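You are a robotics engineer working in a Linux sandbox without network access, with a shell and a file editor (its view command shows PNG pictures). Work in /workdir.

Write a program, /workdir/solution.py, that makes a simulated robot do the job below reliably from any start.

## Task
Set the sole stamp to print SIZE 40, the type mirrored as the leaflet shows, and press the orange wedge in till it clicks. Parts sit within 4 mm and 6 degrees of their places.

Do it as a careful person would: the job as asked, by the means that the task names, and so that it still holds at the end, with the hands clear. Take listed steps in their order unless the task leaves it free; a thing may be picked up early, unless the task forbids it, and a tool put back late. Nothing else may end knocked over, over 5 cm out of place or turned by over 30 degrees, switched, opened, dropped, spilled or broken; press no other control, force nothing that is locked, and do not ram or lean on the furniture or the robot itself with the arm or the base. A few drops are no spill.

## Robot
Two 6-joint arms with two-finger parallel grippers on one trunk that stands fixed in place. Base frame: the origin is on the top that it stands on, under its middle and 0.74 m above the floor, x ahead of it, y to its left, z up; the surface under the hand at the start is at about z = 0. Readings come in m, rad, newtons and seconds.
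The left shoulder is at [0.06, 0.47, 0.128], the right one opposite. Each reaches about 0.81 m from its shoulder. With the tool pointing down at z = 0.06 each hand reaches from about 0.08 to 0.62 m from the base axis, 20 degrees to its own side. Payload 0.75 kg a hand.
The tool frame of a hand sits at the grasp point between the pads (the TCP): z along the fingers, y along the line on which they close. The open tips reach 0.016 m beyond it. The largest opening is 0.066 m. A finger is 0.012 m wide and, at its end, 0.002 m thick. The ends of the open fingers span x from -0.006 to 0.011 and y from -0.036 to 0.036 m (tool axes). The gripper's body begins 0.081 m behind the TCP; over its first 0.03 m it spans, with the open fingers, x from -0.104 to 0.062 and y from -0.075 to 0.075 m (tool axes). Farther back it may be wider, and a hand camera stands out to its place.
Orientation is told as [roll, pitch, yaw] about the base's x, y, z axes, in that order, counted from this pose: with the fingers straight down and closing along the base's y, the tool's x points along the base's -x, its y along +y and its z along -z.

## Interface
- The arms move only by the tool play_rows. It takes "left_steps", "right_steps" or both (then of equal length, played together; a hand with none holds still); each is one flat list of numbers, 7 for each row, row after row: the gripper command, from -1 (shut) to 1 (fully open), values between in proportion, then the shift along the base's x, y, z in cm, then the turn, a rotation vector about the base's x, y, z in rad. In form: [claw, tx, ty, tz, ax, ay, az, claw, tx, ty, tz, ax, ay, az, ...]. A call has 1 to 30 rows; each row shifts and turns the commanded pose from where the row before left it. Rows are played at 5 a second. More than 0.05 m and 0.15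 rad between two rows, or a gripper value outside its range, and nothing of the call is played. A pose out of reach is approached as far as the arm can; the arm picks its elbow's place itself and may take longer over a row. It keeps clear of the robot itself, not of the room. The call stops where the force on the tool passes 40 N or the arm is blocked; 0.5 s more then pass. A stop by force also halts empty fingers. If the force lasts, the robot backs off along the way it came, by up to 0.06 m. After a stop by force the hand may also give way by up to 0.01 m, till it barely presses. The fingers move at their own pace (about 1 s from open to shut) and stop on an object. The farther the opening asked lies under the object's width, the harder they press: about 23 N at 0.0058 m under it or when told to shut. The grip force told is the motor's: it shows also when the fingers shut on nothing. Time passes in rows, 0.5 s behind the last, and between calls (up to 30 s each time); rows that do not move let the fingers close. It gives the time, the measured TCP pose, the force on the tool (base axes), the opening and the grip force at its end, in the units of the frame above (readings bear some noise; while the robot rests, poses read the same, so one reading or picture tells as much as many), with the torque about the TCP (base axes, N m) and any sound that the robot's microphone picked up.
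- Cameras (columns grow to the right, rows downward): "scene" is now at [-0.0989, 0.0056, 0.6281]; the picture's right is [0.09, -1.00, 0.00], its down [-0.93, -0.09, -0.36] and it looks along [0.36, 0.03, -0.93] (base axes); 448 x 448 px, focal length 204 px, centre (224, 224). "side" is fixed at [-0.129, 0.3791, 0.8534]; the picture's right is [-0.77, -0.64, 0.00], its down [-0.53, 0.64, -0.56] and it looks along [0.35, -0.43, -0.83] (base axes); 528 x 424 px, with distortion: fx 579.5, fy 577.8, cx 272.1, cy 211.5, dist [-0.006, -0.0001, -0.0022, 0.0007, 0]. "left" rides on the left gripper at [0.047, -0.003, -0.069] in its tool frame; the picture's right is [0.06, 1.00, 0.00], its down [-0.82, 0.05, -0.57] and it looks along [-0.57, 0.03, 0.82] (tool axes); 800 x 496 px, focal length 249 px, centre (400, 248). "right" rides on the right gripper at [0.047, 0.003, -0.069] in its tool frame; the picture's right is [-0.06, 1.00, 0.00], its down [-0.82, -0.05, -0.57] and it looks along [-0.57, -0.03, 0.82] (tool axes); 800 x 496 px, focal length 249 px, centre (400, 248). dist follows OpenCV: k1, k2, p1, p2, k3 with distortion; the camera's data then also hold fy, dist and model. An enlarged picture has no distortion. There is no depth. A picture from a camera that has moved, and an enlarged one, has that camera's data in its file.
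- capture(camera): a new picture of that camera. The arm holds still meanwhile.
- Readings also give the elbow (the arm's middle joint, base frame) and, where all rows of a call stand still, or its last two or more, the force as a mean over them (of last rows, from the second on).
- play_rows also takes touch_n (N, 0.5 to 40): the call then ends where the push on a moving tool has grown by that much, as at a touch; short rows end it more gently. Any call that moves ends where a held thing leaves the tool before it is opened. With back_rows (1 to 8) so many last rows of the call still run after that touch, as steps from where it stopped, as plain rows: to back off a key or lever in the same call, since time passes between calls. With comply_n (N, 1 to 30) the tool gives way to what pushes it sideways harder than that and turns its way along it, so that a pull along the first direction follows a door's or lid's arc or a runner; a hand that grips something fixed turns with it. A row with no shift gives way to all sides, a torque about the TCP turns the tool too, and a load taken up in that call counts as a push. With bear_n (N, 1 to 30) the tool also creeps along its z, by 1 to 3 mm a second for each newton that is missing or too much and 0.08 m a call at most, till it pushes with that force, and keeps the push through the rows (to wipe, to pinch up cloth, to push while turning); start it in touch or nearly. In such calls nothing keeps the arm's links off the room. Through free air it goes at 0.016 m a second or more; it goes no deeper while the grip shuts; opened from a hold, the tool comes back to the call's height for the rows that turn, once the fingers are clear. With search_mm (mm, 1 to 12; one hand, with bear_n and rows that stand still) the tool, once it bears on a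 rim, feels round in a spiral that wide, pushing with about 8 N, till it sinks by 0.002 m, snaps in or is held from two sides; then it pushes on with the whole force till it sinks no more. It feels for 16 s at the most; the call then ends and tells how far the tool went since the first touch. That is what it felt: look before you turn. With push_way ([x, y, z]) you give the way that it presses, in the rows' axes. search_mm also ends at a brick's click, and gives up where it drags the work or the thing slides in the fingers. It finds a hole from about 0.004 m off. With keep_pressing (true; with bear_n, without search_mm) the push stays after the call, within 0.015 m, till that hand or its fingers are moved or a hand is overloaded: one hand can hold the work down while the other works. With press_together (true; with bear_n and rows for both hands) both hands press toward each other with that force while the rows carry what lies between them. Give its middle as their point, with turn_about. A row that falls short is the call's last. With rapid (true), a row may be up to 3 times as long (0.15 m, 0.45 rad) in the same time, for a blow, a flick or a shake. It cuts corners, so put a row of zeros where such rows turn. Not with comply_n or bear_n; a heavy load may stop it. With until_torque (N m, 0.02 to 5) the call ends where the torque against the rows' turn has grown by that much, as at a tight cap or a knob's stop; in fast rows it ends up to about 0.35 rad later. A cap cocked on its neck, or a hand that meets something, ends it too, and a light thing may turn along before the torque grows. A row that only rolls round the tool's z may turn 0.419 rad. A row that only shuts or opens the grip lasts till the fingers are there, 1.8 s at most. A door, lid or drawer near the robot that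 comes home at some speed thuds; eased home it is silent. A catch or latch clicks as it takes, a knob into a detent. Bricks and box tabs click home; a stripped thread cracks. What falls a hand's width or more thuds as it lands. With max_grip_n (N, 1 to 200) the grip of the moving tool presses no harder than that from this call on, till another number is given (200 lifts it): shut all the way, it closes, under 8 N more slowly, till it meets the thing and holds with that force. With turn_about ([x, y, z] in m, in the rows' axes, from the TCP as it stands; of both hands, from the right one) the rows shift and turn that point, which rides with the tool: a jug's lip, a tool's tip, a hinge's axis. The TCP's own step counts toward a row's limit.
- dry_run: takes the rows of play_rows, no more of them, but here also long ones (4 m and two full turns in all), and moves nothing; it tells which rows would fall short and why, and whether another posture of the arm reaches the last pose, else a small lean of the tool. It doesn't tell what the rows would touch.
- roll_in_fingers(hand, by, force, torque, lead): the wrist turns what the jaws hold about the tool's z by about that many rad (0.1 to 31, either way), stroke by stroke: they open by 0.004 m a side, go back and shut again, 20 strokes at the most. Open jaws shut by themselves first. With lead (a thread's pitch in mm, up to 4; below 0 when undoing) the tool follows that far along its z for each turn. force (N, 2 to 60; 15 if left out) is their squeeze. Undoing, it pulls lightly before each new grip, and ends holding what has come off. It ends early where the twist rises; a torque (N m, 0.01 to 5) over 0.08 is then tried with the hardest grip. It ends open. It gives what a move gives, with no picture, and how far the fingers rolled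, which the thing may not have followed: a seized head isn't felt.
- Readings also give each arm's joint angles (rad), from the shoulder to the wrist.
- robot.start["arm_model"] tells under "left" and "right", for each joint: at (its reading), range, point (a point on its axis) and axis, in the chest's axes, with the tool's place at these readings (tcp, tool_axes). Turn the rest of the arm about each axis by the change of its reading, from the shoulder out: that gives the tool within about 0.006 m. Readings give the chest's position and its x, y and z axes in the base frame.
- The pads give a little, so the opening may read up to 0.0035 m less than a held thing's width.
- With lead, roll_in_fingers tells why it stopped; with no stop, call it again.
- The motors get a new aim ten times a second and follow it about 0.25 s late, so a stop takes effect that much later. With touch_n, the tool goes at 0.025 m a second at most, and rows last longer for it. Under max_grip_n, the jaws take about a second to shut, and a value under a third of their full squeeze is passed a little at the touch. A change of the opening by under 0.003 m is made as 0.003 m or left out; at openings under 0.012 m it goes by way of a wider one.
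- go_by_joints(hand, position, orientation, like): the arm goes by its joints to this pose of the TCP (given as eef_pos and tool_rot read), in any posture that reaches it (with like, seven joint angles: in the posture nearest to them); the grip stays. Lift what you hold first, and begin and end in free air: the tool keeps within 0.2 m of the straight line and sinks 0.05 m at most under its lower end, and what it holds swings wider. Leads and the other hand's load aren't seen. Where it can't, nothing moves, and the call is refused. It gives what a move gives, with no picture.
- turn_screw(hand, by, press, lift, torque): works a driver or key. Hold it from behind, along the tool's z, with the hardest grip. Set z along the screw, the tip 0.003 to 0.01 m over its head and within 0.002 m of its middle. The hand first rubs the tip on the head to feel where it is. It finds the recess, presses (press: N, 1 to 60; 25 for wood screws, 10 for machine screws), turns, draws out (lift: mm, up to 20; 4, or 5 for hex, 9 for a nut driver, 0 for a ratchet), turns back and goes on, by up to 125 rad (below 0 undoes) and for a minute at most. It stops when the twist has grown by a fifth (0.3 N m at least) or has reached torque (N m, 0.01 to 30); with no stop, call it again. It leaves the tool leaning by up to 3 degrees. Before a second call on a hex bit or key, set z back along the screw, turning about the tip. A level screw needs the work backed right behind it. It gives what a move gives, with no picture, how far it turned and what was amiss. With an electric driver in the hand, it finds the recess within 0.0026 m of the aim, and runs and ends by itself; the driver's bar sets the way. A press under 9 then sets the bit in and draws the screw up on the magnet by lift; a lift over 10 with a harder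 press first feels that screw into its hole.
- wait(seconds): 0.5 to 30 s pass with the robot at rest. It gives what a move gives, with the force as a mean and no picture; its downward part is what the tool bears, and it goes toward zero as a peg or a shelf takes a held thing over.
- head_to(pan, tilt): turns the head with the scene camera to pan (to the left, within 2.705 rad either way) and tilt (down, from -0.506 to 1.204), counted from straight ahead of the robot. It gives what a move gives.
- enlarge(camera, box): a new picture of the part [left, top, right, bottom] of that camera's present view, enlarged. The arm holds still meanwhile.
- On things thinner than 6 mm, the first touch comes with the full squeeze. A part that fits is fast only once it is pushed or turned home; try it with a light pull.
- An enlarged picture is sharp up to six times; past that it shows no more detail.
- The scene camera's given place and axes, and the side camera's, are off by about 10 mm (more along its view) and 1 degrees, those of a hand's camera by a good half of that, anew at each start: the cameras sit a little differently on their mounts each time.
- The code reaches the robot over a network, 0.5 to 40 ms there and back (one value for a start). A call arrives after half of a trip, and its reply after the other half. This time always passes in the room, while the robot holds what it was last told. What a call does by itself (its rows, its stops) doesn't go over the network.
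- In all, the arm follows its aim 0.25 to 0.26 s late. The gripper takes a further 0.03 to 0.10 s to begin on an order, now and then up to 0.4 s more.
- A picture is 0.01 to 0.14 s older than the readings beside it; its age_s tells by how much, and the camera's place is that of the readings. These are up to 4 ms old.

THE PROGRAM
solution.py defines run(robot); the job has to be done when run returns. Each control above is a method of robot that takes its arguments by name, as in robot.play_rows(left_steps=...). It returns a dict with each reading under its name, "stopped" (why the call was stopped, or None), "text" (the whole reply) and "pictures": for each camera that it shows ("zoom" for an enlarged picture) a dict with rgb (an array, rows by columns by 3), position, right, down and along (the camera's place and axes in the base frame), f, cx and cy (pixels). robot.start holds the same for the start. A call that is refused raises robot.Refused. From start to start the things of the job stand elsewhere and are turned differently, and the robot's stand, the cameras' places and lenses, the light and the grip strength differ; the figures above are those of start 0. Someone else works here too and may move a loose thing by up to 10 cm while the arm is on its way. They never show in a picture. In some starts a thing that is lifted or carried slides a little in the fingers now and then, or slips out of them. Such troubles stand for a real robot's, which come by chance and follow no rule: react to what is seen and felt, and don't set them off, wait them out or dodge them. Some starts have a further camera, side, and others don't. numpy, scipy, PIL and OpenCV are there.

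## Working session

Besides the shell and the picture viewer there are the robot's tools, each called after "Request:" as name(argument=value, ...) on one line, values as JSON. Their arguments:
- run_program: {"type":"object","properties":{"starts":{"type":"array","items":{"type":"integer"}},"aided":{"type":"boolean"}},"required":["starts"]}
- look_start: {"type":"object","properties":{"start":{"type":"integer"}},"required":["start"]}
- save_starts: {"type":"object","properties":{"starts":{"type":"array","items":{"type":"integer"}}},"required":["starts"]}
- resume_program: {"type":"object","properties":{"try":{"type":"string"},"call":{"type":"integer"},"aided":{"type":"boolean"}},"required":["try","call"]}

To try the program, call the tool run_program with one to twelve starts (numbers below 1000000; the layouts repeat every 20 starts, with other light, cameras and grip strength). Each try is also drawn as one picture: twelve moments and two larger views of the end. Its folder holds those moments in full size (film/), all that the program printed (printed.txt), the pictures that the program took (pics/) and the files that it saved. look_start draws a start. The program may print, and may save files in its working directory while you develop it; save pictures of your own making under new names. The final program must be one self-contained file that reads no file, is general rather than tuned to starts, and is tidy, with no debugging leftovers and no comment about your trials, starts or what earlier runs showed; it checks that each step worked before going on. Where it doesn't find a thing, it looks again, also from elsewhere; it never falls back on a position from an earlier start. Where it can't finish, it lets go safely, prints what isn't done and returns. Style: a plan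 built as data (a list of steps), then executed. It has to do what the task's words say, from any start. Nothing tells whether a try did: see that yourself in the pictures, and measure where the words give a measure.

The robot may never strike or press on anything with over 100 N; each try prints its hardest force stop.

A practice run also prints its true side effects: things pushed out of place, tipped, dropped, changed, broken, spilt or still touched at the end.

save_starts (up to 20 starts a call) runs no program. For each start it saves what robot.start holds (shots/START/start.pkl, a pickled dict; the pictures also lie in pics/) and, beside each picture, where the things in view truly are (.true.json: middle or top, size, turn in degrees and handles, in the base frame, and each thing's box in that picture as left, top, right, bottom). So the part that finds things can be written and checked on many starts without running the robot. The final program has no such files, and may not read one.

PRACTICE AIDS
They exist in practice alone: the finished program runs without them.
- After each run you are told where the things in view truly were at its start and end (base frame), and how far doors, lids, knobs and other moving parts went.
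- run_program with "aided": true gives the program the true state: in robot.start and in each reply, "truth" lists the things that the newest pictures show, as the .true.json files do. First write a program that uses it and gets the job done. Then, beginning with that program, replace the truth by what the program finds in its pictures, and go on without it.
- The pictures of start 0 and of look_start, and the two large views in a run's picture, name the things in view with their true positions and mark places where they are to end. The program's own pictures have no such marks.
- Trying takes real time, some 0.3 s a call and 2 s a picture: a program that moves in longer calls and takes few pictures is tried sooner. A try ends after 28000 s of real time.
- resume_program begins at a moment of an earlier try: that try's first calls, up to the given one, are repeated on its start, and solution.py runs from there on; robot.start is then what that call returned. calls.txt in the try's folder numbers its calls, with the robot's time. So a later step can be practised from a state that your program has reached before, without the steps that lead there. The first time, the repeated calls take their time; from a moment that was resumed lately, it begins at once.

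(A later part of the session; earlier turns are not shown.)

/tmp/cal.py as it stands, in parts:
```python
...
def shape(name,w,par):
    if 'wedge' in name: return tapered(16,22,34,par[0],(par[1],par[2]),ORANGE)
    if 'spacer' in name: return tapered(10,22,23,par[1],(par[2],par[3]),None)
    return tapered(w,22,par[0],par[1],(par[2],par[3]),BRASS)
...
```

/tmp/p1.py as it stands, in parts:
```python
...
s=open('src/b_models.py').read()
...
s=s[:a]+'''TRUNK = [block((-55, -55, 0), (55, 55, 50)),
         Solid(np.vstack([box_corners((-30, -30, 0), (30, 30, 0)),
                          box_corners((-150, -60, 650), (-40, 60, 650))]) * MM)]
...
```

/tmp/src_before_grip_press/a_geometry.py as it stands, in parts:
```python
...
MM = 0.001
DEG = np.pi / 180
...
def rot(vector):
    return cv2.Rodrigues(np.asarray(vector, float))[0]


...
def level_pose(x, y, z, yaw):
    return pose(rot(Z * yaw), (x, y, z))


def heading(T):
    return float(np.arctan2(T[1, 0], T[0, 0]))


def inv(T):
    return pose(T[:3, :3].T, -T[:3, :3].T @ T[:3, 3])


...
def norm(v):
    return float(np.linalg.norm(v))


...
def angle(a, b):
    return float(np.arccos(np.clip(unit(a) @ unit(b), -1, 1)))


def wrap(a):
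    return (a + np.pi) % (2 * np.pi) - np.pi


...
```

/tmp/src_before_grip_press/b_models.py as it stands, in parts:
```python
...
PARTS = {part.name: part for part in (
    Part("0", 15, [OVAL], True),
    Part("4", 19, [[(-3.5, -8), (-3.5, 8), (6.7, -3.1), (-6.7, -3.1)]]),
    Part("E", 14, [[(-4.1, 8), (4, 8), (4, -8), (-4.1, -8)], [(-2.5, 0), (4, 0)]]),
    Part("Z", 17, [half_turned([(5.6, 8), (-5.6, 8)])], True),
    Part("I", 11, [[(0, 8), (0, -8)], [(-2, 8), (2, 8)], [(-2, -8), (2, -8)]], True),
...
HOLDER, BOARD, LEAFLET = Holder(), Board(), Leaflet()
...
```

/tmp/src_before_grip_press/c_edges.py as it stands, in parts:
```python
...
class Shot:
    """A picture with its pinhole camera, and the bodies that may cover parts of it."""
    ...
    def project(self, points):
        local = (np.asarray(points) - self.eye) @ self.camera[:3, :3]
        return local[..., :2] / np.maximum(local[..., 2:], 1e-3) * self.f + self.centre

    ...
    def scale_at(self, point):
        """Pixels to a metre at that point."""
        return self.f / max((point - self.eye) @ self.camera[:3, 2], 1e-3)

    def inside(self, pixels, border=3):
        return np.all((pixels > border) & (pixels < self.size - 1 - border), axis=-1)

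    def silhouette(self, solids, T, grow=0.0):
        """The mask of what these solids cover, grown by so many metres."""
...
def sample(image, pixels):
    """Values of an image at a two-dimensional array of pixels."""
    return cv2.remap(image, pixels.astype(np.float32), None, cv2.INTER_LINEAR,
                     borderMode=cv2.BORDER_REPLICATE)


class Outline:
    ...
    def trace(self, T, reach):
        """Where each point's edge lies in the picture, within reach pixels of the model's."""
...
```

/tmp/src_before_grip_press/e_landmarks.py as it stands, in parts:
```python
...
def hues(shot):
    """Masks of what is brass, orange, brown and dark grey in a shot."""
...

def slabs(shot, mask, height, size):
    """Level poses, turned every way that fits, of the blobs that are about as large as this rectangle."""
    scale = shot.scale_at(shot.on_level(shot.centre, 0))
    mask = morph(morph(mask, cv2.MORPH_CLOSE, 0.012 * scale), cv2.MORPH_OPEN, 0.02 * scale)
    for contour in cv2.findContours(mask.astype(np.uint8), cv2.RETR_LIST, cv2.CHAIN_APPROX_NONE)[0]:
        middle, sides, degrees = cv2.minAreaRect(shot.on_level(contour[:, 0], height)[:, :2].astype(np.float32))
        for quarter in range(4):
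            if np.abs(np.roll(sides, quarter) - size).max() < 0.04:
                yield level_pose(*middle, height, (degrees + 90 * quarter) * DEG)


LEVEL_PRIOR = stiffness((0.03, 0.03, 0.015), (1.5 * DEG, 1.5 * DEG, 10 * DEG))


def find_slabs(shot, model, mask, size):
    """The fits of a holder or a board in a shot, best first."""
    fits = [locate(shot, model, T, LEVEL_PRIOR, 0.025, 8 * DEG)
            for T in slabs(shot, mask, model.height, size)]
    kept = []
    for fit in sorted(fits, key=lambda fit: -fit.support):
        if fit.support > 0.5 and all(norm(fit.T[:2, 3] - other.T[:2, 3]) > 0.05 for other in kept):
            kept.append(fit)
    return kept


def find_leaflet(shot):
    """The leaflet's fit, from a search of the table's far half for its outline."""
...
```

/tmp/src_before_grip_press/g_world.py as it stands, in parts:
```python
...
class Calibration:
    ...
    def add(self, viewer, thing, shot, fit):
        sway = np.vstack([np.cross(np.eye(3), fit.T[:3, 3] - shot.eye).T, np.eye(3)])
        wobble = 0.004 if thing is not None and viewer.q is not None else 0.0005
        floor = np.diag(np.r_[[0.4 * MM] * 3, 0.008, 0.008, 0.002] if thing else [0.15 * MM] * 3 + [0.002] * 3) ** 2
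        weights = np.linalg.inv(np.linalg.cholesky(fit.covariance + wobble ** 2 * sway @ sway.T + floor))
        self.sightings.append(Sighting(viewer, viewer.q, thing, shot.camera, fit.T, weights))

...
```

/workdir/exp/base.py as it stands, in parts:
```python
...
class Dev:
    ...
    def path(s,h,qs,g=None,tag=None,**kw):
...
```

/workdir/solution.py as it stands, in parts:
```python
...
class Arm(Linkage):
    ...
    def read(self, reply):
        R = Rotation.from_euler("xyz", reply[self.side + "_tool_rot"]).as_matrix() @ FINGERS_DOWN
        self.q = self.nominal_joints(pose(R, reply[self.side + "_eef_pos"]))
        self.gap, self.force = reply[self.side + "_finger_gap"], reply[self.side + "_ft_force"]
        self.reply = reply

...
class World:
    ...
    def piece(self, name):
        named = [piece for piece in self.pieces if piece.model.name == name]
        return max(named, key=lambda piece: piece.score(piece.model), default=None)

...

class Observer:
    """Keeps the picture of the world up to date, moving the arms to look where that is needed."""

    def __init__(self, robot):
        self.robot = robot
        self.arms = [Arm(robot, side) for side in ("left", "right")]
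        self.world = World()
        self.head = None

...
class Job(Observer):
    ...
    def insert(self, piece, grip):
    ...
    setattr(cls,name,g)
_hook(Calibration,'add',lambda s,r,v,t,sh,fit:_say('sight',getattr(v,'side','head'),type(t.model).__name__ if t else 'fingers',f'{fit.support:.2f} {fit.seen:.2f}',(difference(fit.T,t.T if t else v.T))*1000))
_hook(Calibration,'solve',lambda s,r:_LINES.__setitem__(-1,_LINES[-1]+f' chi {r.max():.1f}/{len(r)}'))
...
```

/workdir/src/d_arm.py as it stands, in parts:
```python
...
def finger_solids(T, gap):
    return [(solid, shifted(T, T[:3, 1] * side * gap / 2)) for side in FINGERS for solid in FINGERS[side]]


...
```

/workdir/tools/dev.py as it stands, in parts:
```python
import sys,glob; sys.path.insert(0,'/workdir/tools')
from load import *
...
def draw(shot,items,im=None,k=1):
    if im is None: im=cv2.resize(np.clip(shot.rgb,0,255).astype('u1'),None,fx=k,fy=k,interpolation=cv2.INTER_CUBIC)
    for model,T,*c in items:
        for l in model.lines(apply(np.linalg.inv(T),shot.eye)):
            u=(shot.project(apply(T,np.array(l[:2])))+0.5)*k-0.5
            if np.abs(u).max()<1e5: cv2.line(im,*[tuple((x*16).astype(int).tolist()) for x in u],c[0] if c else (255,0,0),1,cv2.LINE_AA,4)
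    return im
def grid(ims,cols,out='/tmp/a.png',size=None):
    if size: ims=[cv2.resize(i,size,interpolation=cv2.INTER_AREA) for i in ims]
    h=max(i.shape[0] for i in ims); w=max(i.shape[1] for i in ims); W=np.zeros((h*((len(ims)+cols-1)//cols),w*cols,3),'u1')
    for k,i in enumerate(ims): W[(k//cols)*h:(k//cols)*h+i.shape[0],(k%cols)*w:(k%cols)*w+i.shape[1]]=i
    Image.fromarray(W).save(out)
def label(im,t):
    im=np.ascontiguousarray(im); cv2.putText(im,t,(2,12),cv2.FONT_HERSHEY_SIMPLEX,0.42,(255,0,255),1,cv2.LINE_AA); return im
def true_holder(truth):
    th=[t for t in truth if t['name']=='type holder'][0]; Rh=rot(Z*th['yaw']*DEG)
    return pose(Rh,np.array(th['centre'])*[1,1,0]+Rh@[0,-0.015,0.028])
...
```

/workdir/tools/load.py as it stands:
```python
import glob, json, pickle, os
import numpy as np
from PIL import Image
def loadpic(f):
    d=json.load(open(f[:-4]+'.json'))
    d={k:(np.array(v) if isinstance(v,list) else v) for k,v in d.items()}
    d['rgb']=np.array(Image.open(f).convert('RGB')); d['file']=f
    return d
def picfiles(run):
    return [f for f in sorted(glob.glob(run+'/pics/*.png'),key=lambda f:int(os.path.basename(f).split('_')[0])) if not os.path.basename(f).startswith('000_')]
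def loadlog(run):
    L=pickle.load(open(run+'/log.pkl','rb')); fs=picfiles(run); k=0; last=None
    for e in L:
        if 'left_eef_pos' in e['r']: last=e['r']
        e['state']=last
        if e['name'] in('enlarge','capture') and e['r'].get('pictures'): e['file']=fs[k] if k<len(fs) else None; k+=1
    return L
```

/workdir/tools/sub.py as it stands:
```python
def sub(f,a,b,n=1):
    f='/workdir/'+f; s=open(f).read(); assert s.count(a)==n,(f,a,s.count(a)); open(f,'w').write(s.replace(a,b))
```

View /tmp/a.png

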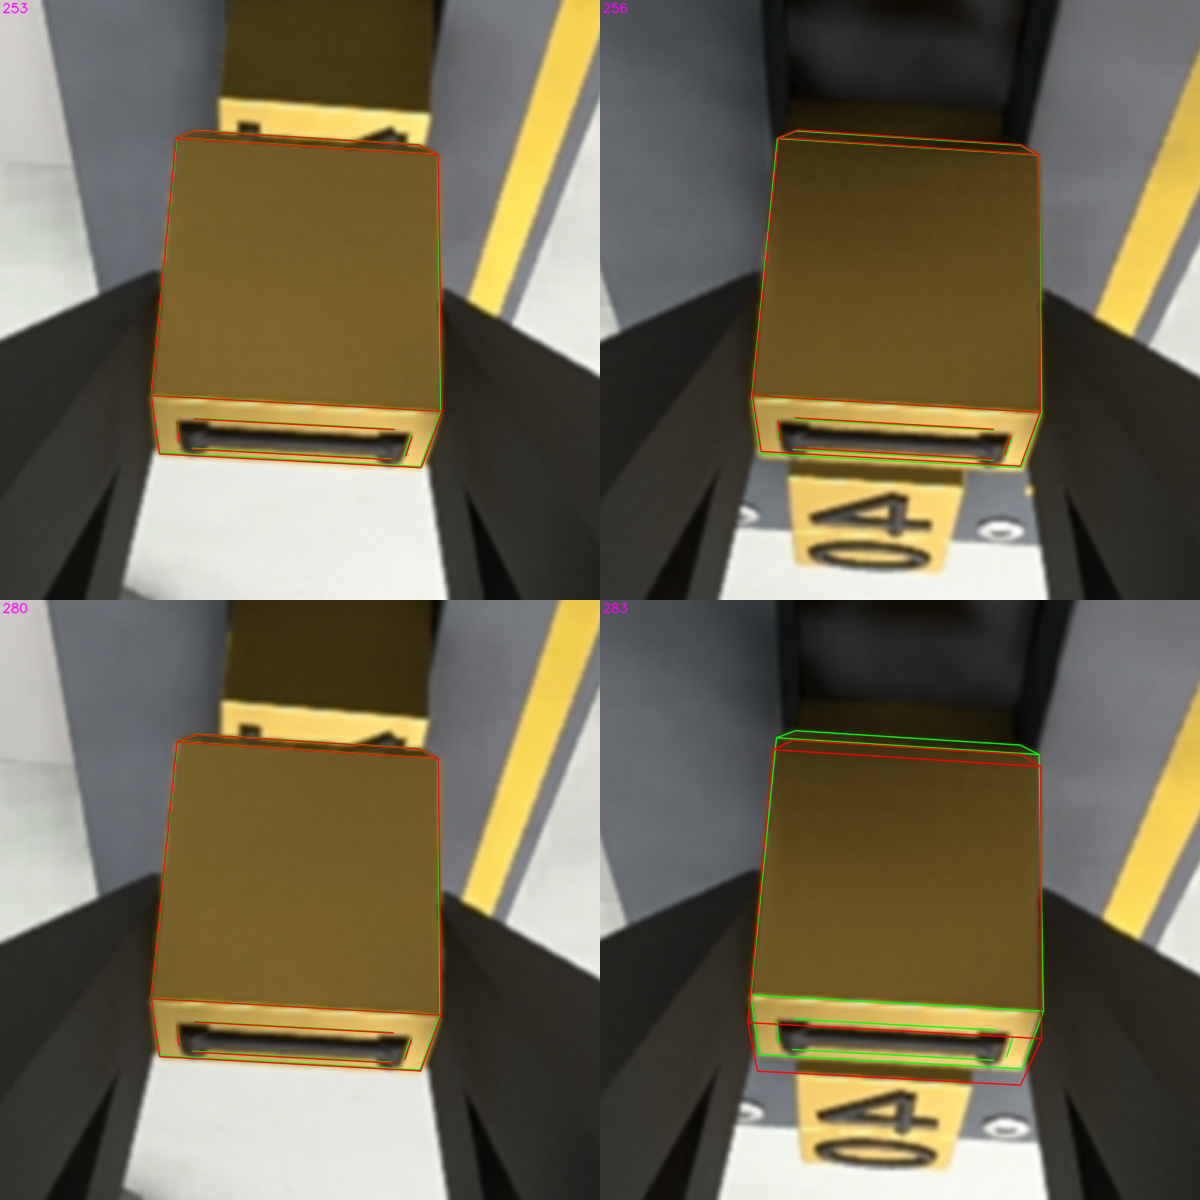

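View /tmp/b.png

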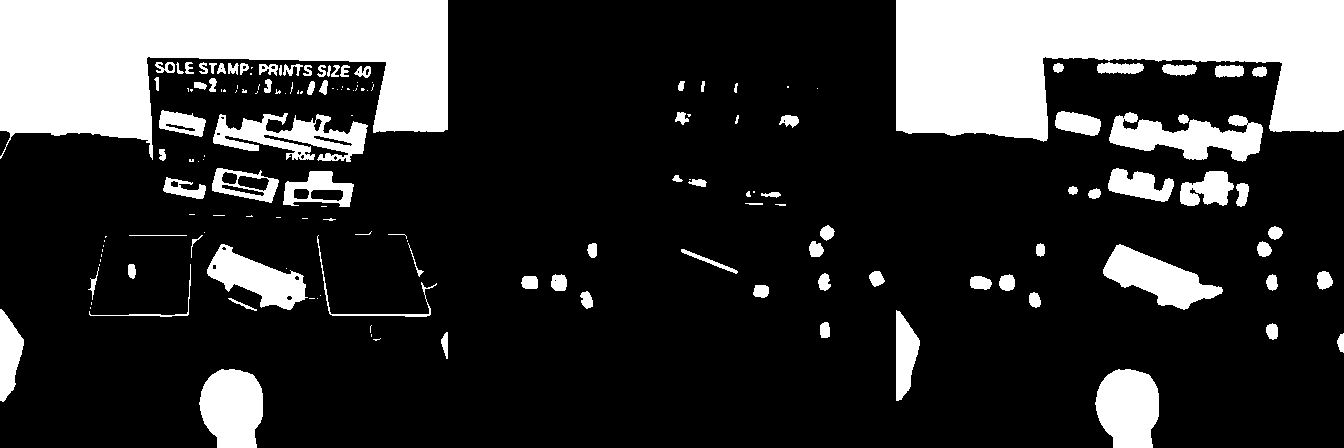

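```bash
cd /workdir && cat > /tmp/t.py <<'E'
import glob,re,numpy as np
rows=[]
for f in sorted(glob.glob('runs/0*/trace.txt')):
    for l in open(f):
        m=re.match(r'\[(\d+)\]\s+load \[(.*?)\] gap ([\d.]+) ERR\[(.*?)\] tilt (\d+)/(\d+)(?: score ([-\d.]+))?',l)
        if m:
            d=np.array(m[2].split(),float); e=np.array(m[4].split(),float)
            rows.append((f[5:-10],int(m[1]),d,e,int(m[5]),int(m[6]),float(m[7] or 'nan'),float(m[3])))
print(len(rows))
sc=np.array([r[6] for r in rows]); print(np.nanpercentile(sc,[1,5,10,25,50,75]))
for r in rows:
    if np.linalg.norm(r[2][:3])>2.8 or np.linalg.norm(r[2][3:])>100 or abs(r[4]-r[5])>4 or r[6]<0.4: print(r[0],r[1],r[2],r[3],r[4],r[5],r[6],r[7])
E
python3 /tmp/t.py; grep -h TROUBLE runs/02[4-9]*/trace.txt runs/016*/trace.txt | cut -d' ' -f3- | sort | uniq -c | sort -rn
```

```text
628
[0.51  0.584 0.63  0.71  0.78  0.84 ]
010_start1 136 [-0.8  0.  -3.  -2.4  1.3  6.5] [-0.9 -1.8  0.5] 90 89 nan 16.3
010_start4 142 [ 1.000e-01  0.000e+00  9.000e-01  9.000e-01 -1.016e+02  9.000e-01] [-1.6 -1.8  0.2] 5 6 nan 21.1
013_start23 55 [ 8.000e-01  1.000e-01  1.000e-01  5.000e+00 -1.812e+02 -2.000e+00] [ 5.  -0.3  0.2] 100 90 nan 21.0
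013_start23 211 [-1.7  0.1  3.3 -1.1 14.3  3.1] [ 3.4 -2.1 -4.2] 0 1 nan 21.0
013_start27 198 [-3.700e+00 -1.000e-01  0.000e+00  2.200e+00  4.312e+02 -3.500e+00] [ 4.4 -0.4 -1.9] 25 0 nan 20.9
013_start27 200 [-1.500e+00  1.000e-01  1.200e+00 -8.000e-01  2.091e+02 -1.000e-01] [ 7.2  0.3 -0.4] 12 25 nan 20.9
016_start29 154 [-1.9 -0.   4.6 -2.9 -4.5 -3.8] [-1.9 -2.3 -1. ] 0 1 0.9 20.6
016_start29 286 [  -1.6   -0.2   -2.4    0.2 -122.6   -1.6] [-0.2 -3.5  1.2] 8 3 0.74 20.6
016_start32 82 [ 2.   0.   2.  -1.9 12.  -7.7] [ 5.2 -1.7  0.8] 3 3 0.71 21.0
016_start37 259 [ 6.000e-01 -1.000e-01 -1.000e-01 -4.200e+00  1.121e+02 -1.240e+01] [-5.2  1.9  1.5] 7 0 0.88 20.8
016_start38 228 [ -1.   -0.   -0.4  -1.5 125.5   1.8] [-1.3 -6.1  1.6] 97 97 0.62 10.1
016_start38 273 [-2.5 -0.  -2.6  7.7 -2.2 -7.8] [-0.  -4.9 -0.8] 1 1 0.58 21.1
016_start38 330 [  0.5   0.    0.   -7.5 167.9   6.9] [ 2.4 -3.9  0.3] 10 1 0.86 21.0
016_start39 53 [-3.2  3.9  2.2 33.9 41.4 66.1] [ 6.8 -1.6  1.1] 3 3 0.63 21.1
016_start39 81 [-3.9  3.7  3.6 21.4  1.9 73. ] [ 7.1 -2.5  0.4] 1 0 0.58 21.1
016_start39 102 [-2.8  3.9  2.3 -1.5  9.2 51.7] [10.4 -5.9  0.5] 1 1 0.85 20.8
016_start39 145 [ -3.8   4.    0.7  13.  -82.5  55.9] [  4.3 -11.2   1.5] 5 1 0.87 20.8
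016_start39 204 [-3.3  3.9  2.2 -1.3  6.5 51.6] [10.  -5.7  0.8] 1 0 0.81 20.8
016_start39 251 [ -1.6   4.4  -1.7   6.1 -30.9  58.8] [  7.4 -14.2   5.4] 3 1 0.46 20.8
016_start39 296 [-2.2  3.9  2.7 -0.2 13.3 57.4] [ 9.6 -5.7  0.8] 1 0 0.83 20.8
016_start44 91 [ 1.9  0.1  4.5  2.8 71.8  2.7] [ 1.4 -1.9  0.6] 4 4 0.82 20.9
016_start44 232 [ -0.7   0.   -0.4  -2.9 146.5  -3.4] [ 3.5 -1.6  0.2] 9 1 0.84 20.9
016_start44 250 [-0.2  0.   3.9 -3.   6.6  0.3] [ 2.1 -1.5 -1. ] 1 0 0.84 20.9
024_start33 147 [ -1.9   0.3   2.3 -11.7 -29.2  -7.6] [ 3.4  1.7 -1. ] 88 99 0.67 21.1
024_start33 168 [ 0.9 -0.1  4.2  9.5 34.1 -1.3] [ 3.3  0.9 -0.1] 3 4 0.6 21.1
024_start33 256 [-3.000e-01  2.000e-01 -3.400e+00 -1.600e+00  2.718e+02  3.400e+00] [ 5.8 -0.3  2.4] 16 1 0.64 21.1
024_start33 283 [ 3.300e+00  5.000e-01 -1.800e+00 -4.100e+00  7.834e+02  5.700e+00] [7.4 0.7 0.4] 45 0 0.43 21.1
024_start35 140 [ -0.5  -0.    3.4   9.9 -40.    9.3] [-7.2  3.5 -0.9] 2 2 0.77 21.1
024_start35 244 [-1.1  0.   3.7  3.8 53.7 -1.4] [-7.2  1.  -1.9] 87 88 0.55 21.1
024_start35 258 [ -0.7   0.1   4.3 -10.5   6.1   9.6] [-5.9 -0.1 -2.6] 2 2 0.65 21.1
024_start39 263 [ -3.2   0.1   1.7  -7.2 -47.4  -6.3] [-0.3 -3.5 -1. ] 4 4 0.89 20.8
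024_start41 253 [ 1.000e-01 -0.000e+00  1.300e+00 -5.000e-01  1.385e+02 -7.000e-01] [ 2.8 -4.2  0.7] 8 0 0.85 20.8
024_start46 79 [  0.2  -0.1   0.1   6.6 -17.9 -14.8] [ 2.6 -3.   0.3] 89 97 0.63 21.3
024_start55 186 [-1.6 -0.   3.6  4.1  8.1  1.2] [-5.8  3.2 -1.9] 0 1 0.78 21.0
024_start55 211 [ -1.8  -0.2   5.    2.1 -13.4  14.7] [-6.2  0.6 -2.5] 2 1 0.69 21.0
024_start57 251 [-1.000e-01 -1.000e-01 -4.000e-01 -4.000e-01  1.623e+02 -4.200e+00] [-4.5  1.6  1.2] 10 1 0.82 21.0
024_start59 184 [-2.5 -0.2 -0.   2.2 -1.2  1.9] [-0.7 -6.1 -0.7] 0 1 0.39 21.1
024_start59 202 [-2.4 -0.1  1.7 -6.1  5.9  1.2] [-4.6 -3.  -0.6] 1 1 0.65 21.3
024_start64 83 [ 0.8  0.   3.2 -6.4 41.2 -3. ] [ 0.  -1.4  0.1] 4 4 0.76 21.1
      8 the views of the landmarks disagree
      4 the spacer does not enter the slot
      4 the holder is not in view
      2 the row is not as it should be
      2 the S is not where it was
      2 the I has slid too far in the fingers
      2 the E is not where it was
      2 the 0 is not where it was
      2 no free way for the left arm
      1 the wedge is not where it was
      1 the wedge has slid too far in the fingers
      1 the spacer has slid too far in the fingers
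      1 the right arm stopped: stopped in row 6 (right hand): the held thing left the tool; the commanded pose is now the measured one
      1 the right arm stopped: stopped in row 11 (right hand): the held thing left the tool; the commanded pose is now the measured one
      1 the left arm stopped: stopped in row 18 (left hand): the held thing left the tool; the commanded pose is now the measured one
      1 the left arm stopped: stopped in row 12 (left hand): the held thing left the tool; the commanded pose is now the measured one
      1 the fingers met something on their way down to the I
      1 the Z is not where it was
```

```bash
cd /workdir && cat exp/rec.py; cat runs/024_start33/printed.txt; python3 - <<'E'
import pickle
L=pickle.load(open('/workdir/runs/024_start33/log.pkl','rb'))
print(L[0].keys(), L[0]['name'], list(L[0]['r'].keys())); print(L[0]['r']['pictures']['left'].keys())
for e in L[1:7]: print(e['name'], list(e['r'].get('pictures',{}).keys()))
print([t for t in L[-1]['r']['truth'] if 'leaflet' in t['name']])
for i,e in enumerate(L):
    for t in e['r'].get('truth') or []:
        if 'leaflet' in t['name']:
            c=t['centre']
            if i==0 or c!=p: print(i,c,t['yaw'],t.get('tilt'))
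            p=c
E
```

```text
import pickle as _pickle
class Recorder:
    def __init__(s,robot):
        s._r=robot; s.start=robot.start; s.Refused=robot.Refused; s.log=[]; s.tag=None; s._add('start',{},robot.start)
    def _add(s,name,kw,r):
        d={k:v for k,v in r.items() if k!='pictures'}
        d['pictures']={c:{k:v for k,v in p.items() if k!='rgb'} for c,p in r.get('pictures',{}).items()}
        s.log.append(dict(n=len(s.log),name=name,kw=kw,r=d,tag=s.tag))
    def __getattr__(s,name):
        f=getattr(s._r,name)
        def call(**kw):
            r=f(**kw); s._add(name,kw,r); return r
        return call
    def save(s,**extra):
        _pickle.dump(s.log,open('log.pkl','wb'))
        if extra: _pickle.dump(extra,open('extra.pkl','wb'))
Trouble: the E is not where it was
Trouble: the I has slid too far in the fingers
Trouble: the I has slid too far in the fingers
Trouble: no free way for the left arm
Trouble: no free way for the left arm
Traceback (most recent call last):
  File "solution.py", line 2305, in run
    try: _run(robot)
         ~~~~^^^^^^^
  File "solution.py", line 2188, in run
    any(attempt(job, Job.recover) for _ in range(3))
    ~~~^^^^^^^^^^^^^^^^^^^^^^^^^^^^^^^^^^^^^^^^^^^^^
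  File "solution.py", line 2188, in <genexpr>
    any(attempt(job, Job.recover) for _ in range(3))
        ~~~~~~~^^^^^^^^^^^^^^^^^^
  File "solution.py", line 2301, in attempt
    if _NT[0]>=5: raise RuntimeError('too many troubles')
                  ^^^^^^^^^^^^^^^^^^^^^^^^^^^^^^^^^^^^^^^
RuntimeError: too many troubles

cpu 140
dict_keys(['n', 'name', 'kw', 'r', 'tag']) start ['stopped', 'text', 'clock', 'left_eef_pos', 'left_tool_rot', 'left_ft_force', 'left_ft_torque', 'left_finger_gap', 'left_grip_force', 'left_joint angles', 'left_elbow', 'right_eef_pos', 'right_tool_rot', 'right_ft_force', 'right_ft_torque', 'right_finger_gap', 'right_grip_force', 'right_joint angles', 'right_elbow', 'chest position', 'chest axes', 'head pan, tilt', 'truth', 'arm_model', 'pictures']
dict_keys(['position', 'right', 'down', 'along', 'f', 'cx', 'cy', 'age_s'])
play_rows []
play_rows []
head_to []
capture ['scene']
enlarge ['zoom']
play_rows []
[{'name': 'stamp leaflet', 'centre': [0.575, 0.162, 0.133], 'size': [0.42, 0.193, 0.265], 'yaw': -93.0, 'tilt': 0, 'foot_top_z': [0.0, 0.265]}]
0 [0.523, 0.162, 0.133] -92.0 0
284 [0.572, 0.162, 0.133] -93.0 0
285 [0.574, 0.163, 0.133] -93.0 0
286 [0.575, 0.162, 0.133] -93.0 0
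```

```bash
cd /workdir
mkdir -p data; cat > tools/replay.py <<'E'
"""replay a run with its own solution.py; keep the inputs of refit_load"""
import sys,os,pickle,tempfile; sys.path.insert(0,'/workdir/tools')
from load import *
run=os.path.abspath(sys.argv[1]); L=loadlog(run); os.chdir(tempfile.mkdtemp())
class End(BaseException): pass
class Fake:
    class Refused(Exception): pass
    def __init__(s):
        s.n=0; s.start=dict(L[0]['r']); s.start['pictures']={c:dict(p,rgb=loadpic(f'{run}/pics/000_{c}.png')['rgb']) for c,p in s.start['pictures'].items()}
    def __getattr__(s,name):
        def call(**kw):
            s.n+=1
            if s.n>=len(L) or L[s.n]['name']!=name: raise End(f'{s.n}/{len(L)} {name}')
            e=L[s.n]; r=dict(e['r'])
            if e.get('file'): r['pictures']={c:dict(p,rgb=loadpic(e['file'])['rgb']) for c,p in r['pictures'].items()}
            return r
        return call
src=open(run+'/solution.py').read(); src=src[:src.index('import pickle as _pickle')]
G={'__name__':'sol'}; import types; m=types.ModuleType('sol'); sys.modules['sol']=m; G=m.__dict__; exec(src,G)
fake=Fake(); out=[]
f=G['Observer'].refit_load
def g(self,shot,arm,piece,hold):
    e=L[fake.n]; d=dict(run=os.path.basename(run),n=fake.n,file=e['file'],camera=shot.camera,T=arm.T,gap=arm.gap,name=piece.model.name,hold=hold,truth=e['r'].get('truth'),holder=self.world.holder.T); out.append(d)
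    d['new']=f(self,shot,arm,piece,hold); return d['new']
G['Observer'].refit_load=g
try: G['run'](fake)
except End as e: print('end',e)
print(run,fake.n,len(L),len(out)); pickle.dump(out,open('/workdir/data/'+os.path.basename(run)+'.pkl','wb'))
E
(ls -d runs/024_start* runs/016_start{29,37,38,44} | OMP_NUM_THREADS=1 OPENBLAS_NUM_THREADS=1 xargs -P 2 -n 1 python3 tools/replay.py > /tmp/replay.txt 2>&1 &) 
cat > /tmp/t.py <<'E'
exec(open('/workdir/tools/dev.py').read())
seen={}
for r in sorted(glob.glob('runs/0*_start*')):
    k=r.split('start')[1]
    fs=[f for f in picfiles(r) if 'zoom' in f]
    if int(r[5:8])>=10 and fs and loadpic(fs[0])['rgb'].shape[1]==448 and k not in seen: seen[k]=fs[0]
print(len(seen))
grid([label(loadpic(f)['rgb'],k) for k,f in seen.items()],7,size=(256,256))
E
python3 /tmp/t.py
```

```text
31
```

View /tmp/a.png

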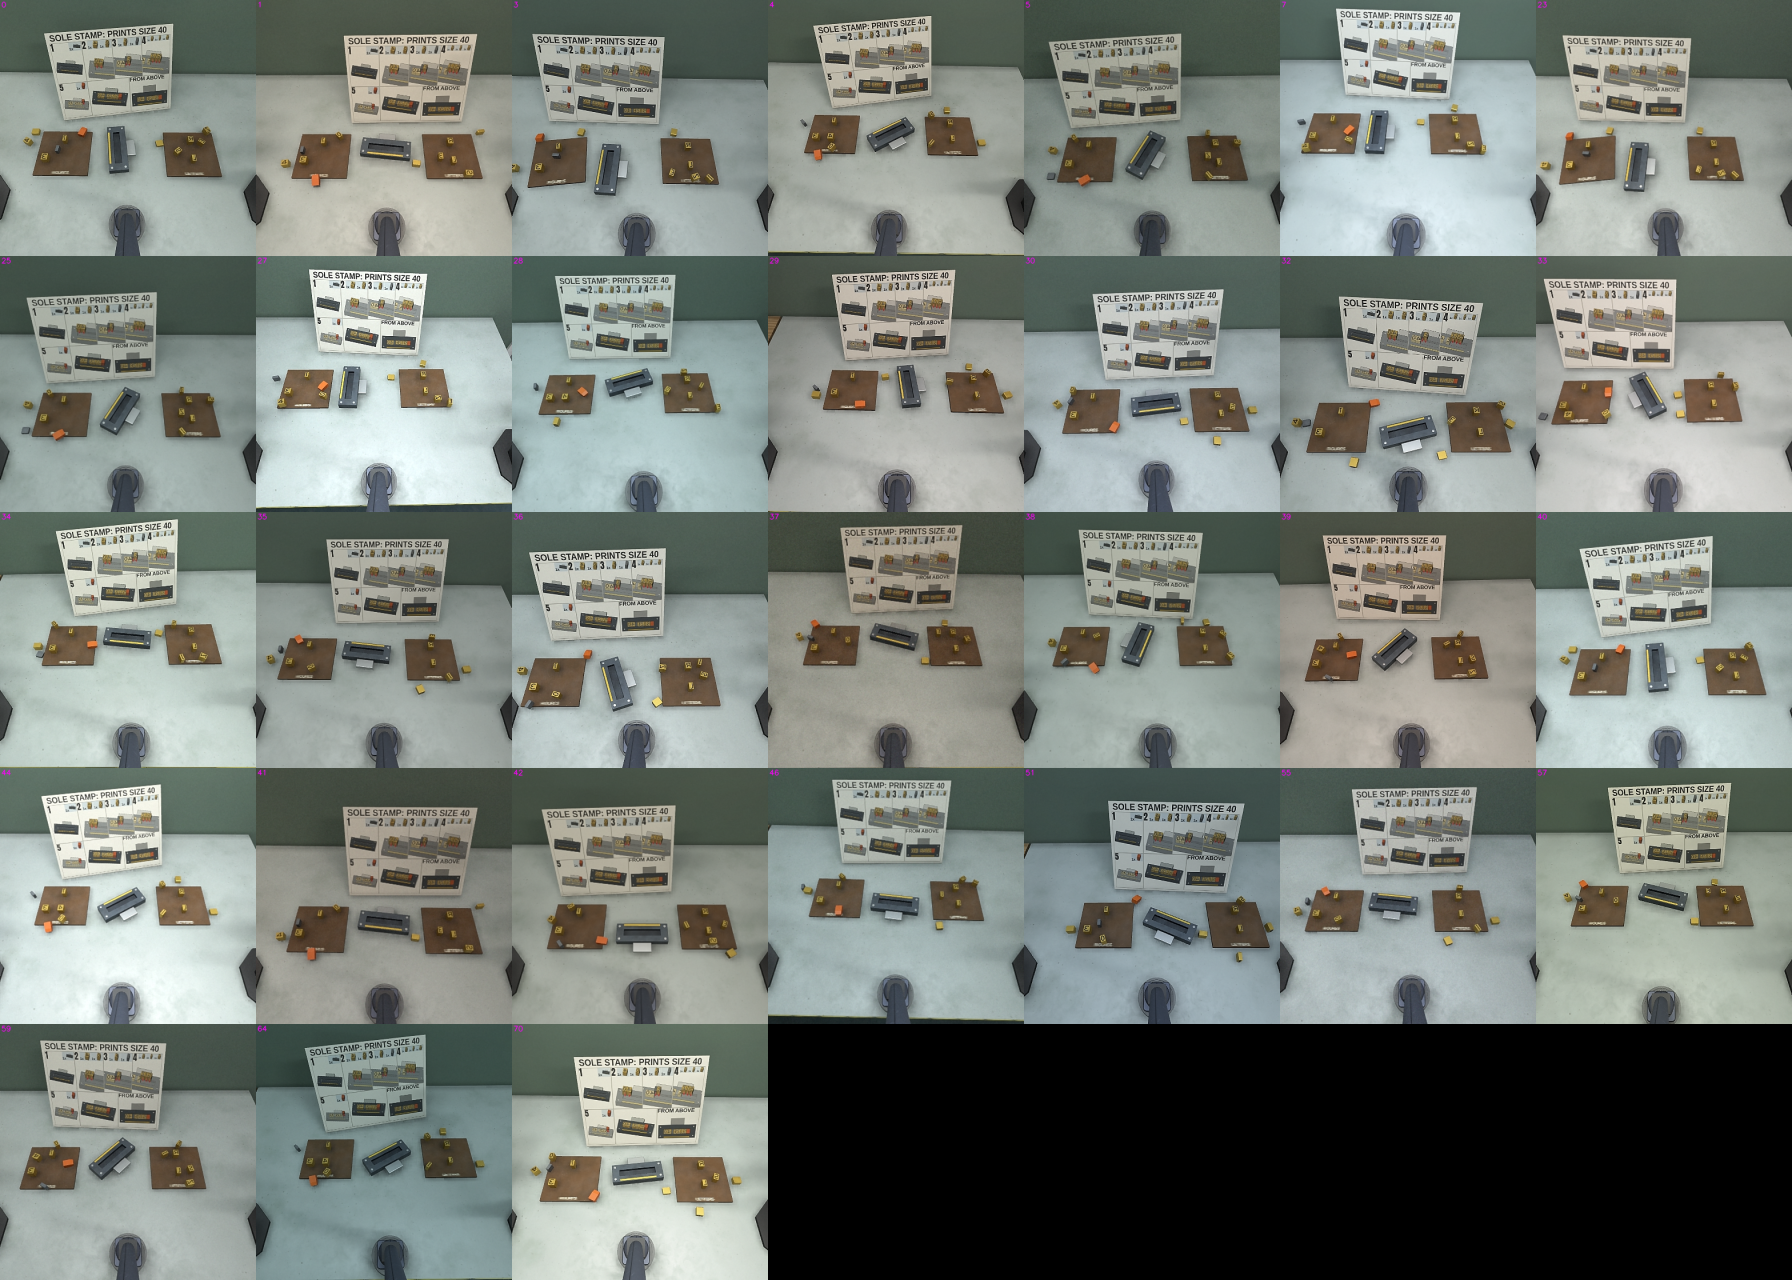

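```bash
cd /workdir && cat > /tmp/e.py <<'E'
import sys; sys.path.insert(0,'tools')
from sub import sub
s=open('src/e_landmarks.py').read()
a=s.index('def slabs('); b=s.index('LEVEL_PRIOR =')
s=s[:a]+'''def slabs(shot, mask, height, size):
    """Level poses, turned every way that fits, at which a rectangle of this size stands out in a mask."""
    cell = 4 * MM
    places = np.moveaxis(np.mgrid[0.06:0.62:cell, -0.6:0.6:cell, 0:1][..., 0], 0, -1) + height * Z
    plan = sample(mask.astype(np.float32), shot.project(places))
    ticks = np.moveaxis(np.mgrid[-36:37, -36:37], 0, -1) * cell
    yaws, scores = np.arange(0, 180, 4) * DEG, []
    for yaw in yaws:
        outside = (np.abs(ticks @ rot(Z * yaw)[:2, :2]) - np.array(size) / 2).max(axis=2)
        inner, rim = outside < 0, np.abs(outside - 12 * MM) < 8 * MM
        scores.append(cv2.filter2D(plan, -1, inner / inner.sum() - rim / rim.sum()))
    best, turns = np.max(scores, axis=0), yaws[np.argmax(scores, axis=0)]
    while best.max() > 0.4:
        at = np.unravel_index(best.argmax(), best.shape)
        best[np.linalg.norm(places - places[at], axis=2) < 0.14] = 0
        for quarter in range(0, 4, 1 if np.ptp(size) < 0.04 else 2):
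            yield level_pose(*places[at], turns[at] + quarter * 90 * DEG)


'''+s[b:]
open('src/e_landmarks.py','w').write(s)
E
python3 /tmp/e.py; cat > tools/overtest.py <<'E'
exec(open('/workdir/tools/dev.py').read())
import time
seen=set()
for r in sorted(glob.glob('runs/0*_start*')):
    if int(r[5:8])<10 or not os.path.exists(r+'/log.pkl'): continue
    try: L=loadlog(r)
    except Exception: continue
    es=[e for e in L if e['name']=='enlarge' and e['kw']['camera']=='scene' and e['kw']['box'][2]-e['kw']['box'][0]>200 and e.get('file') and e['r'].get('truth')]
    for e in es[:1]+es[2:][-1:]:
        k=(r.split('start')[1],e is es[0])
        if k in seen or loadpic(e['file'])['rgb'].shape[1]!=448: continue
        seen.add(k); t0=time.process_time()
        shot=Shot(loadpic(e['file'])); leaflet,masks=find_leaflet(shot),hues(shot); beside=~shot.silhouette(LEAFLET.solids,leaflet.T)
        H=find_slabs(shot,HOLDER,(masks['grey']|masks['brass'])&beside,(0.17,0.07)); B=find_slabs(shot,BOARD,masks['brown']&beside,(0.18,0.17))
        T=true_holder(e['r']['truth']); tb=[t for t in e['r']['truth'] if 'board' in t['name']]
        def db(f):
            t=min(tb,key=lambda t:norm(f.T[:2,3]-t['centre'][:2])); return f"{f.support:.2f}/{norm(f.T[:2,3]-t['centre'][:2])/MM:.0f}/{wrap(2*(heading(f.T)-t['yaw']*DEG))/2/DEG:.0f}"
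        print(r[5:],e['n'],f'L{leaflet.support:.2f} H',*[f'{f.support:.2f}/{norm(f.T[:2,3]-T[:2,3])/MM:.0f}/{wrap(heading(f.T)-heading(T))/DEG:.0f}' for f in H],'B',*map(db,B),f'{time.process_time()-t0:.1f}s')
E
python3 tools/overtest.py; cat /tmp/replay.txt
```

```text
010_start0 5 L0.97 H 0.90/18/-0 0.63/403/-6 B 0.79/20/-0 0.78/18/-0 4.6s
010_start0 1658 L0.97 H 0.89/19/-1 0.77/409/-6 B 0.82/18/-0 0.80/20/-0 3.6s
010_start1 5 L0.97 H 0.88/14/-0 0.69/452/95 B 0.81/15/0 0.80/13/-0 3.9s
010_start3 5 L0.98 H 0.82/7/-1 0.74/379/92 B 0.81/12/-0 0.78/6/-1 5.2s
010_start3 170 L0.97 H 0.78/7/-1 0.75/374/-88 B 0.82/12/-0 0.79/6/-1 5.7s
010_start4 5 L0.97 H 0.91/17/-1 0.86/507/-122 B 0.83/17/-1 0.78/17/-0 4.1s
010_start4 248 L0.96 H 0.76/17/-1 0.57/492/57 B 0.80/17/-0 0.80/17/-1 4.0s
010_start5 5 L0.96 H 0.87/4/1 0.74/453/-151 0.61/415/29 B 0.77/4/0 0.77/1/1 4.2s
010_start5 109 L0.96 H 0.82/4/1 0.62/457/-151 0.58/415/30 B 0.77/2/1 0.76/5/0 4.2s
010_start7 5 L0.89 H 0.88/627/-88 0.84/6/-0 B 0.79/10/-1 0.73/5/0 3.8s
010_start7 92 L0.78 H 0.87/626/-88 0.85/6/-0 B 0.78/10/-1 0.74/6/0 3.5s
013_start23 5 L0.97 H 0.89/15/-0 0.51/500/-178 B 0.82/10/-0 0.79/16/-0 4.0s
013_start23 123 L0.97 H 0.85/15/-0 0.62/811/-87 0.51/311/3 B 0.82/10/-0 0.78/16/-0 4.8s
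013_start25 5 L0.97 H 0.88/11/-0 0.62/435/-152 B 0.76/9/-1 0.75/10/-0 4.7s
013_start25 165 L0.97 H 0.81/11/-0 0.59/424/29 B 0.77/9/-0 0.76/6/-0 5.0s
013_start27 5 L0.97 H 0.92/23/1 0.78/725/93 0.71/415/3 B 0.77/22/1 0.77/28/1 4.7s
013_start27 209 L0.98 H 0.72/23/1 0.52/412/4 B 0.80/28/1 0.76/22/1 4.9s
013_start28 5 L0.97 H 0.84/590/162 0.83/11/1 B 0.81/13/1 0.78/9/1 4.5s
013_start28 159 L0.97 H 0.81/11/1 0.71/591/-18 B 0.83/14/1 0.81/9/1 4.1s
016_start29 5 L0.97 H 0.98/13/-2 0.73/512/-97 0.62/526/-9 B 0.81/11/-1 0.71/17/-2 4.8s
016_start29 295 L0.97 H 0.84/13/-2 0.78/541/171 B 0.80/11/-1 0.74/16/-2 5.3s
016_start30 5 L0.96 H 0.88/23/1 0.72/444/83 B 0.79/24/0 0.74/23/1 5.2s
016_start32 5 L0.88 H 0.90/3/0 0.86/470/166 0.57/420/-104 B 0.79/2/0 0.77/2/-0 6.1s
016_start32 121 L0.86 H 0.89/3/0 0.87/470/165 0.60/407/77 B 0.78/2/0 0.77/2/-0 6.0s
016_start33 5 L0.81 H 0.86/7/1 0.63/522/-26 B 0.84/6/1 0.76/11/1 4.7s
016_start33 104 L0.69 H 0.86/7/1 0.86/475/-116 0.69/550/69 B 0.81/6/1 0.76/12/1 4.5s
016_start34 5 L0.96 H 0.89/10/0 B 0.78/10/-1 0.70/13/-0 4.8s
016_start34 353 L0.96 H 0.81/10/0 0.67/546/9 0.59/484/-83 B 0.80/11/0 0.79/10/-0 4.6s
016_start35 5 L0.97 H 0.89/3/-0 0.62/422/97 0.53/517/-83 B 0.82/3/-0 0.73/3/0 5.0s
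016_start35 101 L0.97 H 0.89/3/-0 0.54/417/96 B 0.80/3/-0 0.77/3/0 5.2s
016_start36 5 L0.97 H 0.88/12/1 0.52/337/-21 B 0.81/12/1 0.73/10/1 4.8s
016_start37 5 L0.97 H 0.88/9/0 0.57/544/-162 0.51/491/107 B 0.79/9/1 0.78/10/-0 3.8s
016_start37 203 L0.97 H 0.89/552/-162 0.83/9/0 0.63/498/107 B 0.81/10/0 0.81/10/-0 3.5s
016_start38 5 L0.97 H 0.89/16/-0 B 0.75/16/1 0.72/17/0 3.6s
016_start39 5 L0.97 H 0.92/8/0 0.67/563/134 B 0.81/9/0 0.76/9/1 3.6s
016_start39 280 L0.98 H 0.88/8/0 0.67/534/-137 0.51/422/43 B 0.83/9/0 0.77/9/1 3.8s
016_start40 5 L0.97 H 0.89/13/-0 B 0.77/13/0 0.74/14/-0 4.7s
016_start44 5 L0.97 H 0.80/20/-0 0.79/527/-31 B 0.83/20/0 0.80/20/1 4.2s
016_start44 153 L0.97 H 0.79/20/0 0.60/533/-32 B 0.84/19/0 0.80/20/1 4.7s
024_start41 5 L0.95 H 0.86/13/-1 0.85/496/6 0.85/489/5 B 0.78/14/-1 0.76/11/-0 5.3s
024_start42 5 L0.96 H 0.92/8/-0 0.71/422/-90 B 0.79/8/-0 0.75/9/-0 6.3s
024_start46 5 L0.97 H 0.84/16/-1 0.60/452/95 0.53/469/-85 B 0.80/20/-1 0.77/13/-2 5.0s
024_start51 5 L0.97 H 0.95/14/-0 B 0.82/14/0 0.74/15/-0 5.8s
024_start51 8 L0.97 H 0.95/14/-0 B 0.80/14/-0 0.73/15/-0 5.8s
024_start55 5 L0.97 H 0.86/17/-0 0.85/544/96 B 0.81/18/-0 0.78/18/0 4.7s
024_start57 5 L0.97 H 0.90/20/0 0.74/535/-162 B 0.78/21/0 0.75/22/-0 4.1s
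024_start57 201 L0.97 H 0.84/20/0 0.84/544/18 0.55/548/-163 B 0.83/22/-0 0.80/21/0 3.7s
024_start59 5 L0.97 H 0.91/6/-0 0.68/526/-137 0.66/437/43 B 0.81/5/-0 0.75/6/0 4.4s
024_start59 222 L0.97 H 0.79/6/-0 0.74/537/43 0.73/440/43 B 0.86/5/-0 0.78/6/0 4.8s
024_start64 5 L0.96 H 0.91/14/0 0.62/504/61 B 0.79/14/1 0.76/14/0 4.8s
024_start64 72 L0.97 H 0.89/14/1 0.69/499/-122 0.57/468/58 B 0.78/14/0 0.76/15/1 4.9s
024_start70 5 L0.96 H 0.87/14/-0 B 0.80/14/-0 0.76/14/-0 5.4s
Trouble: the S is not where it was
Not done: press the wedge in till it clicks; check the locked row; take the hands clear
/workdir/runs/016_start37 379 380 20
Trouble: the wedge has slid too far in the fingers
Done: the type is set and the wedge has clicked in.
/workdir/runs/016_start29 346 347 24
Trouble: the Z is not where it was
Done: the type is set and the wedge has clicked in.
/workdir/runs/016_start44 281 282 21
Done: the type is set and the wedge has clicked in.
/workdir/runs/016_start38 359 360 27
```

```bash
cd /workdir && cat > /tmp/e.py <<'E'
import sys; sys.path.insert(0,'tools')
from sub import sub
sub('src/e_landmarks.py','''    plan = sample(mask.astype(np.float32), shot.project(places))
''','''    pixels = shot.project(places)
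    plan = sample(mask.astype(np.float32), pixels) * shot.inside(pixels)
''')
sub('src/e_landmarks.py','''        if fit.support > 0.5 and all(norm(fit.T[:2, 3] - other.T[:2, 3]) > 0.05 for other in kept):''',
'''        apart = all(norm(fit.T[:2, 3] - other.T[:2, 3]) > 0.05 for other in kept)
        if fit.support > 0.5 and fit.seen > 0.7 and apart:''')
sub('src/e_landmarks.py','while best.max() > 0.4:','while best.max() > 0.5:')
E
python3 /tmp/e.py; sed -i 's/^        T=true_holder/        sc=[]\n        T=true_holder/' tools/overtest.py; python3 tools/overtest.py | awk '{ if (NF!=9) print "X",$0; else n++ } END {print n" clean"}'; cat /tmp/replay.txt | grep workdir
```

```text
52 clean
/workdir/runs/016_start37 379 380 20
/workdir/runs/016_start29 346 347 24
/workdir/runs/016_start44 281 282 21
/workdir/runs/016_start38 359 360 27
/workdir/runs/024_start33 290 290 21
/workdir/runs/024_start35 328 329 23
/workdir/runs/024_start39 295 296 19
/workdir/runs/024_start41 292 293 21
/workdir/runs/024_start42 244 245 18
/workdir/runs/024_start51 8 9 0
/workdir/runs/024_start46 275 276 20
/workdir/runs/024_start55 284 285 20
/workdir/runs/024_start57 290 291 20
```

```bash
cd /workdir && sleep 120; cat /tmp/replay.txt | grep -c workdir; cat > /tmp/t.py <<'E'
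exec(open('/workdir/tools/dev.py').read())
D=[d for f in sorted(glob.glob('data/0*.pkl')) for d in pickle.load(open(f,'rb'))]
NAME={'Z':'letter z','S':'letter s','E':'letter e','I':'letter i','4':'figure four','0':'figure nought','spacer':'type spacer','wedge':'lock wedge'}
ims=[]
for d in D:
    t=[t for t in d['truth'] if t['name'].startswith(NAME[d['name']])]
    if not t or 'new' not in d: continue
    T=d['T']@inv(d['new']); e=angle(T[:3,2],Z)/DEG-t[0]['tilt']
    if abs(e)>4.5:
        sh=Shot(loadpic(d['file']),d['camera'],[(s,F,0.7*MM) for s,F in finger_solids(d['T'],d['gap'])]); part=PARTS[d['name']]
        im=draw(sh,[(part,d['T']@inv(d['hold']),(0,255,0)),(part,T,(255,0,0))],k=2); c=(sh.project(T[:3,3])*2).astype(int); r=int(27*MM*sh.scale_at(T[:3,3])*2)
        im=cv2.resize(im[max(c[1]-r,0):c[1]+r,c[0]-r:c[0]+r],(400,400),interpolation=cv2.INTER_AREA)
        ims.append(label(im,f"{d['run'][4:]} {d['n']} {d['name']} {angle(T[:3,2],Z)/DEG:.0f}/{t[0]['tilt']}"))
print(len(D),len(ims)); grid(ims,4)
E
python3 /tmp/t.py
```

```text
15
291 10
```

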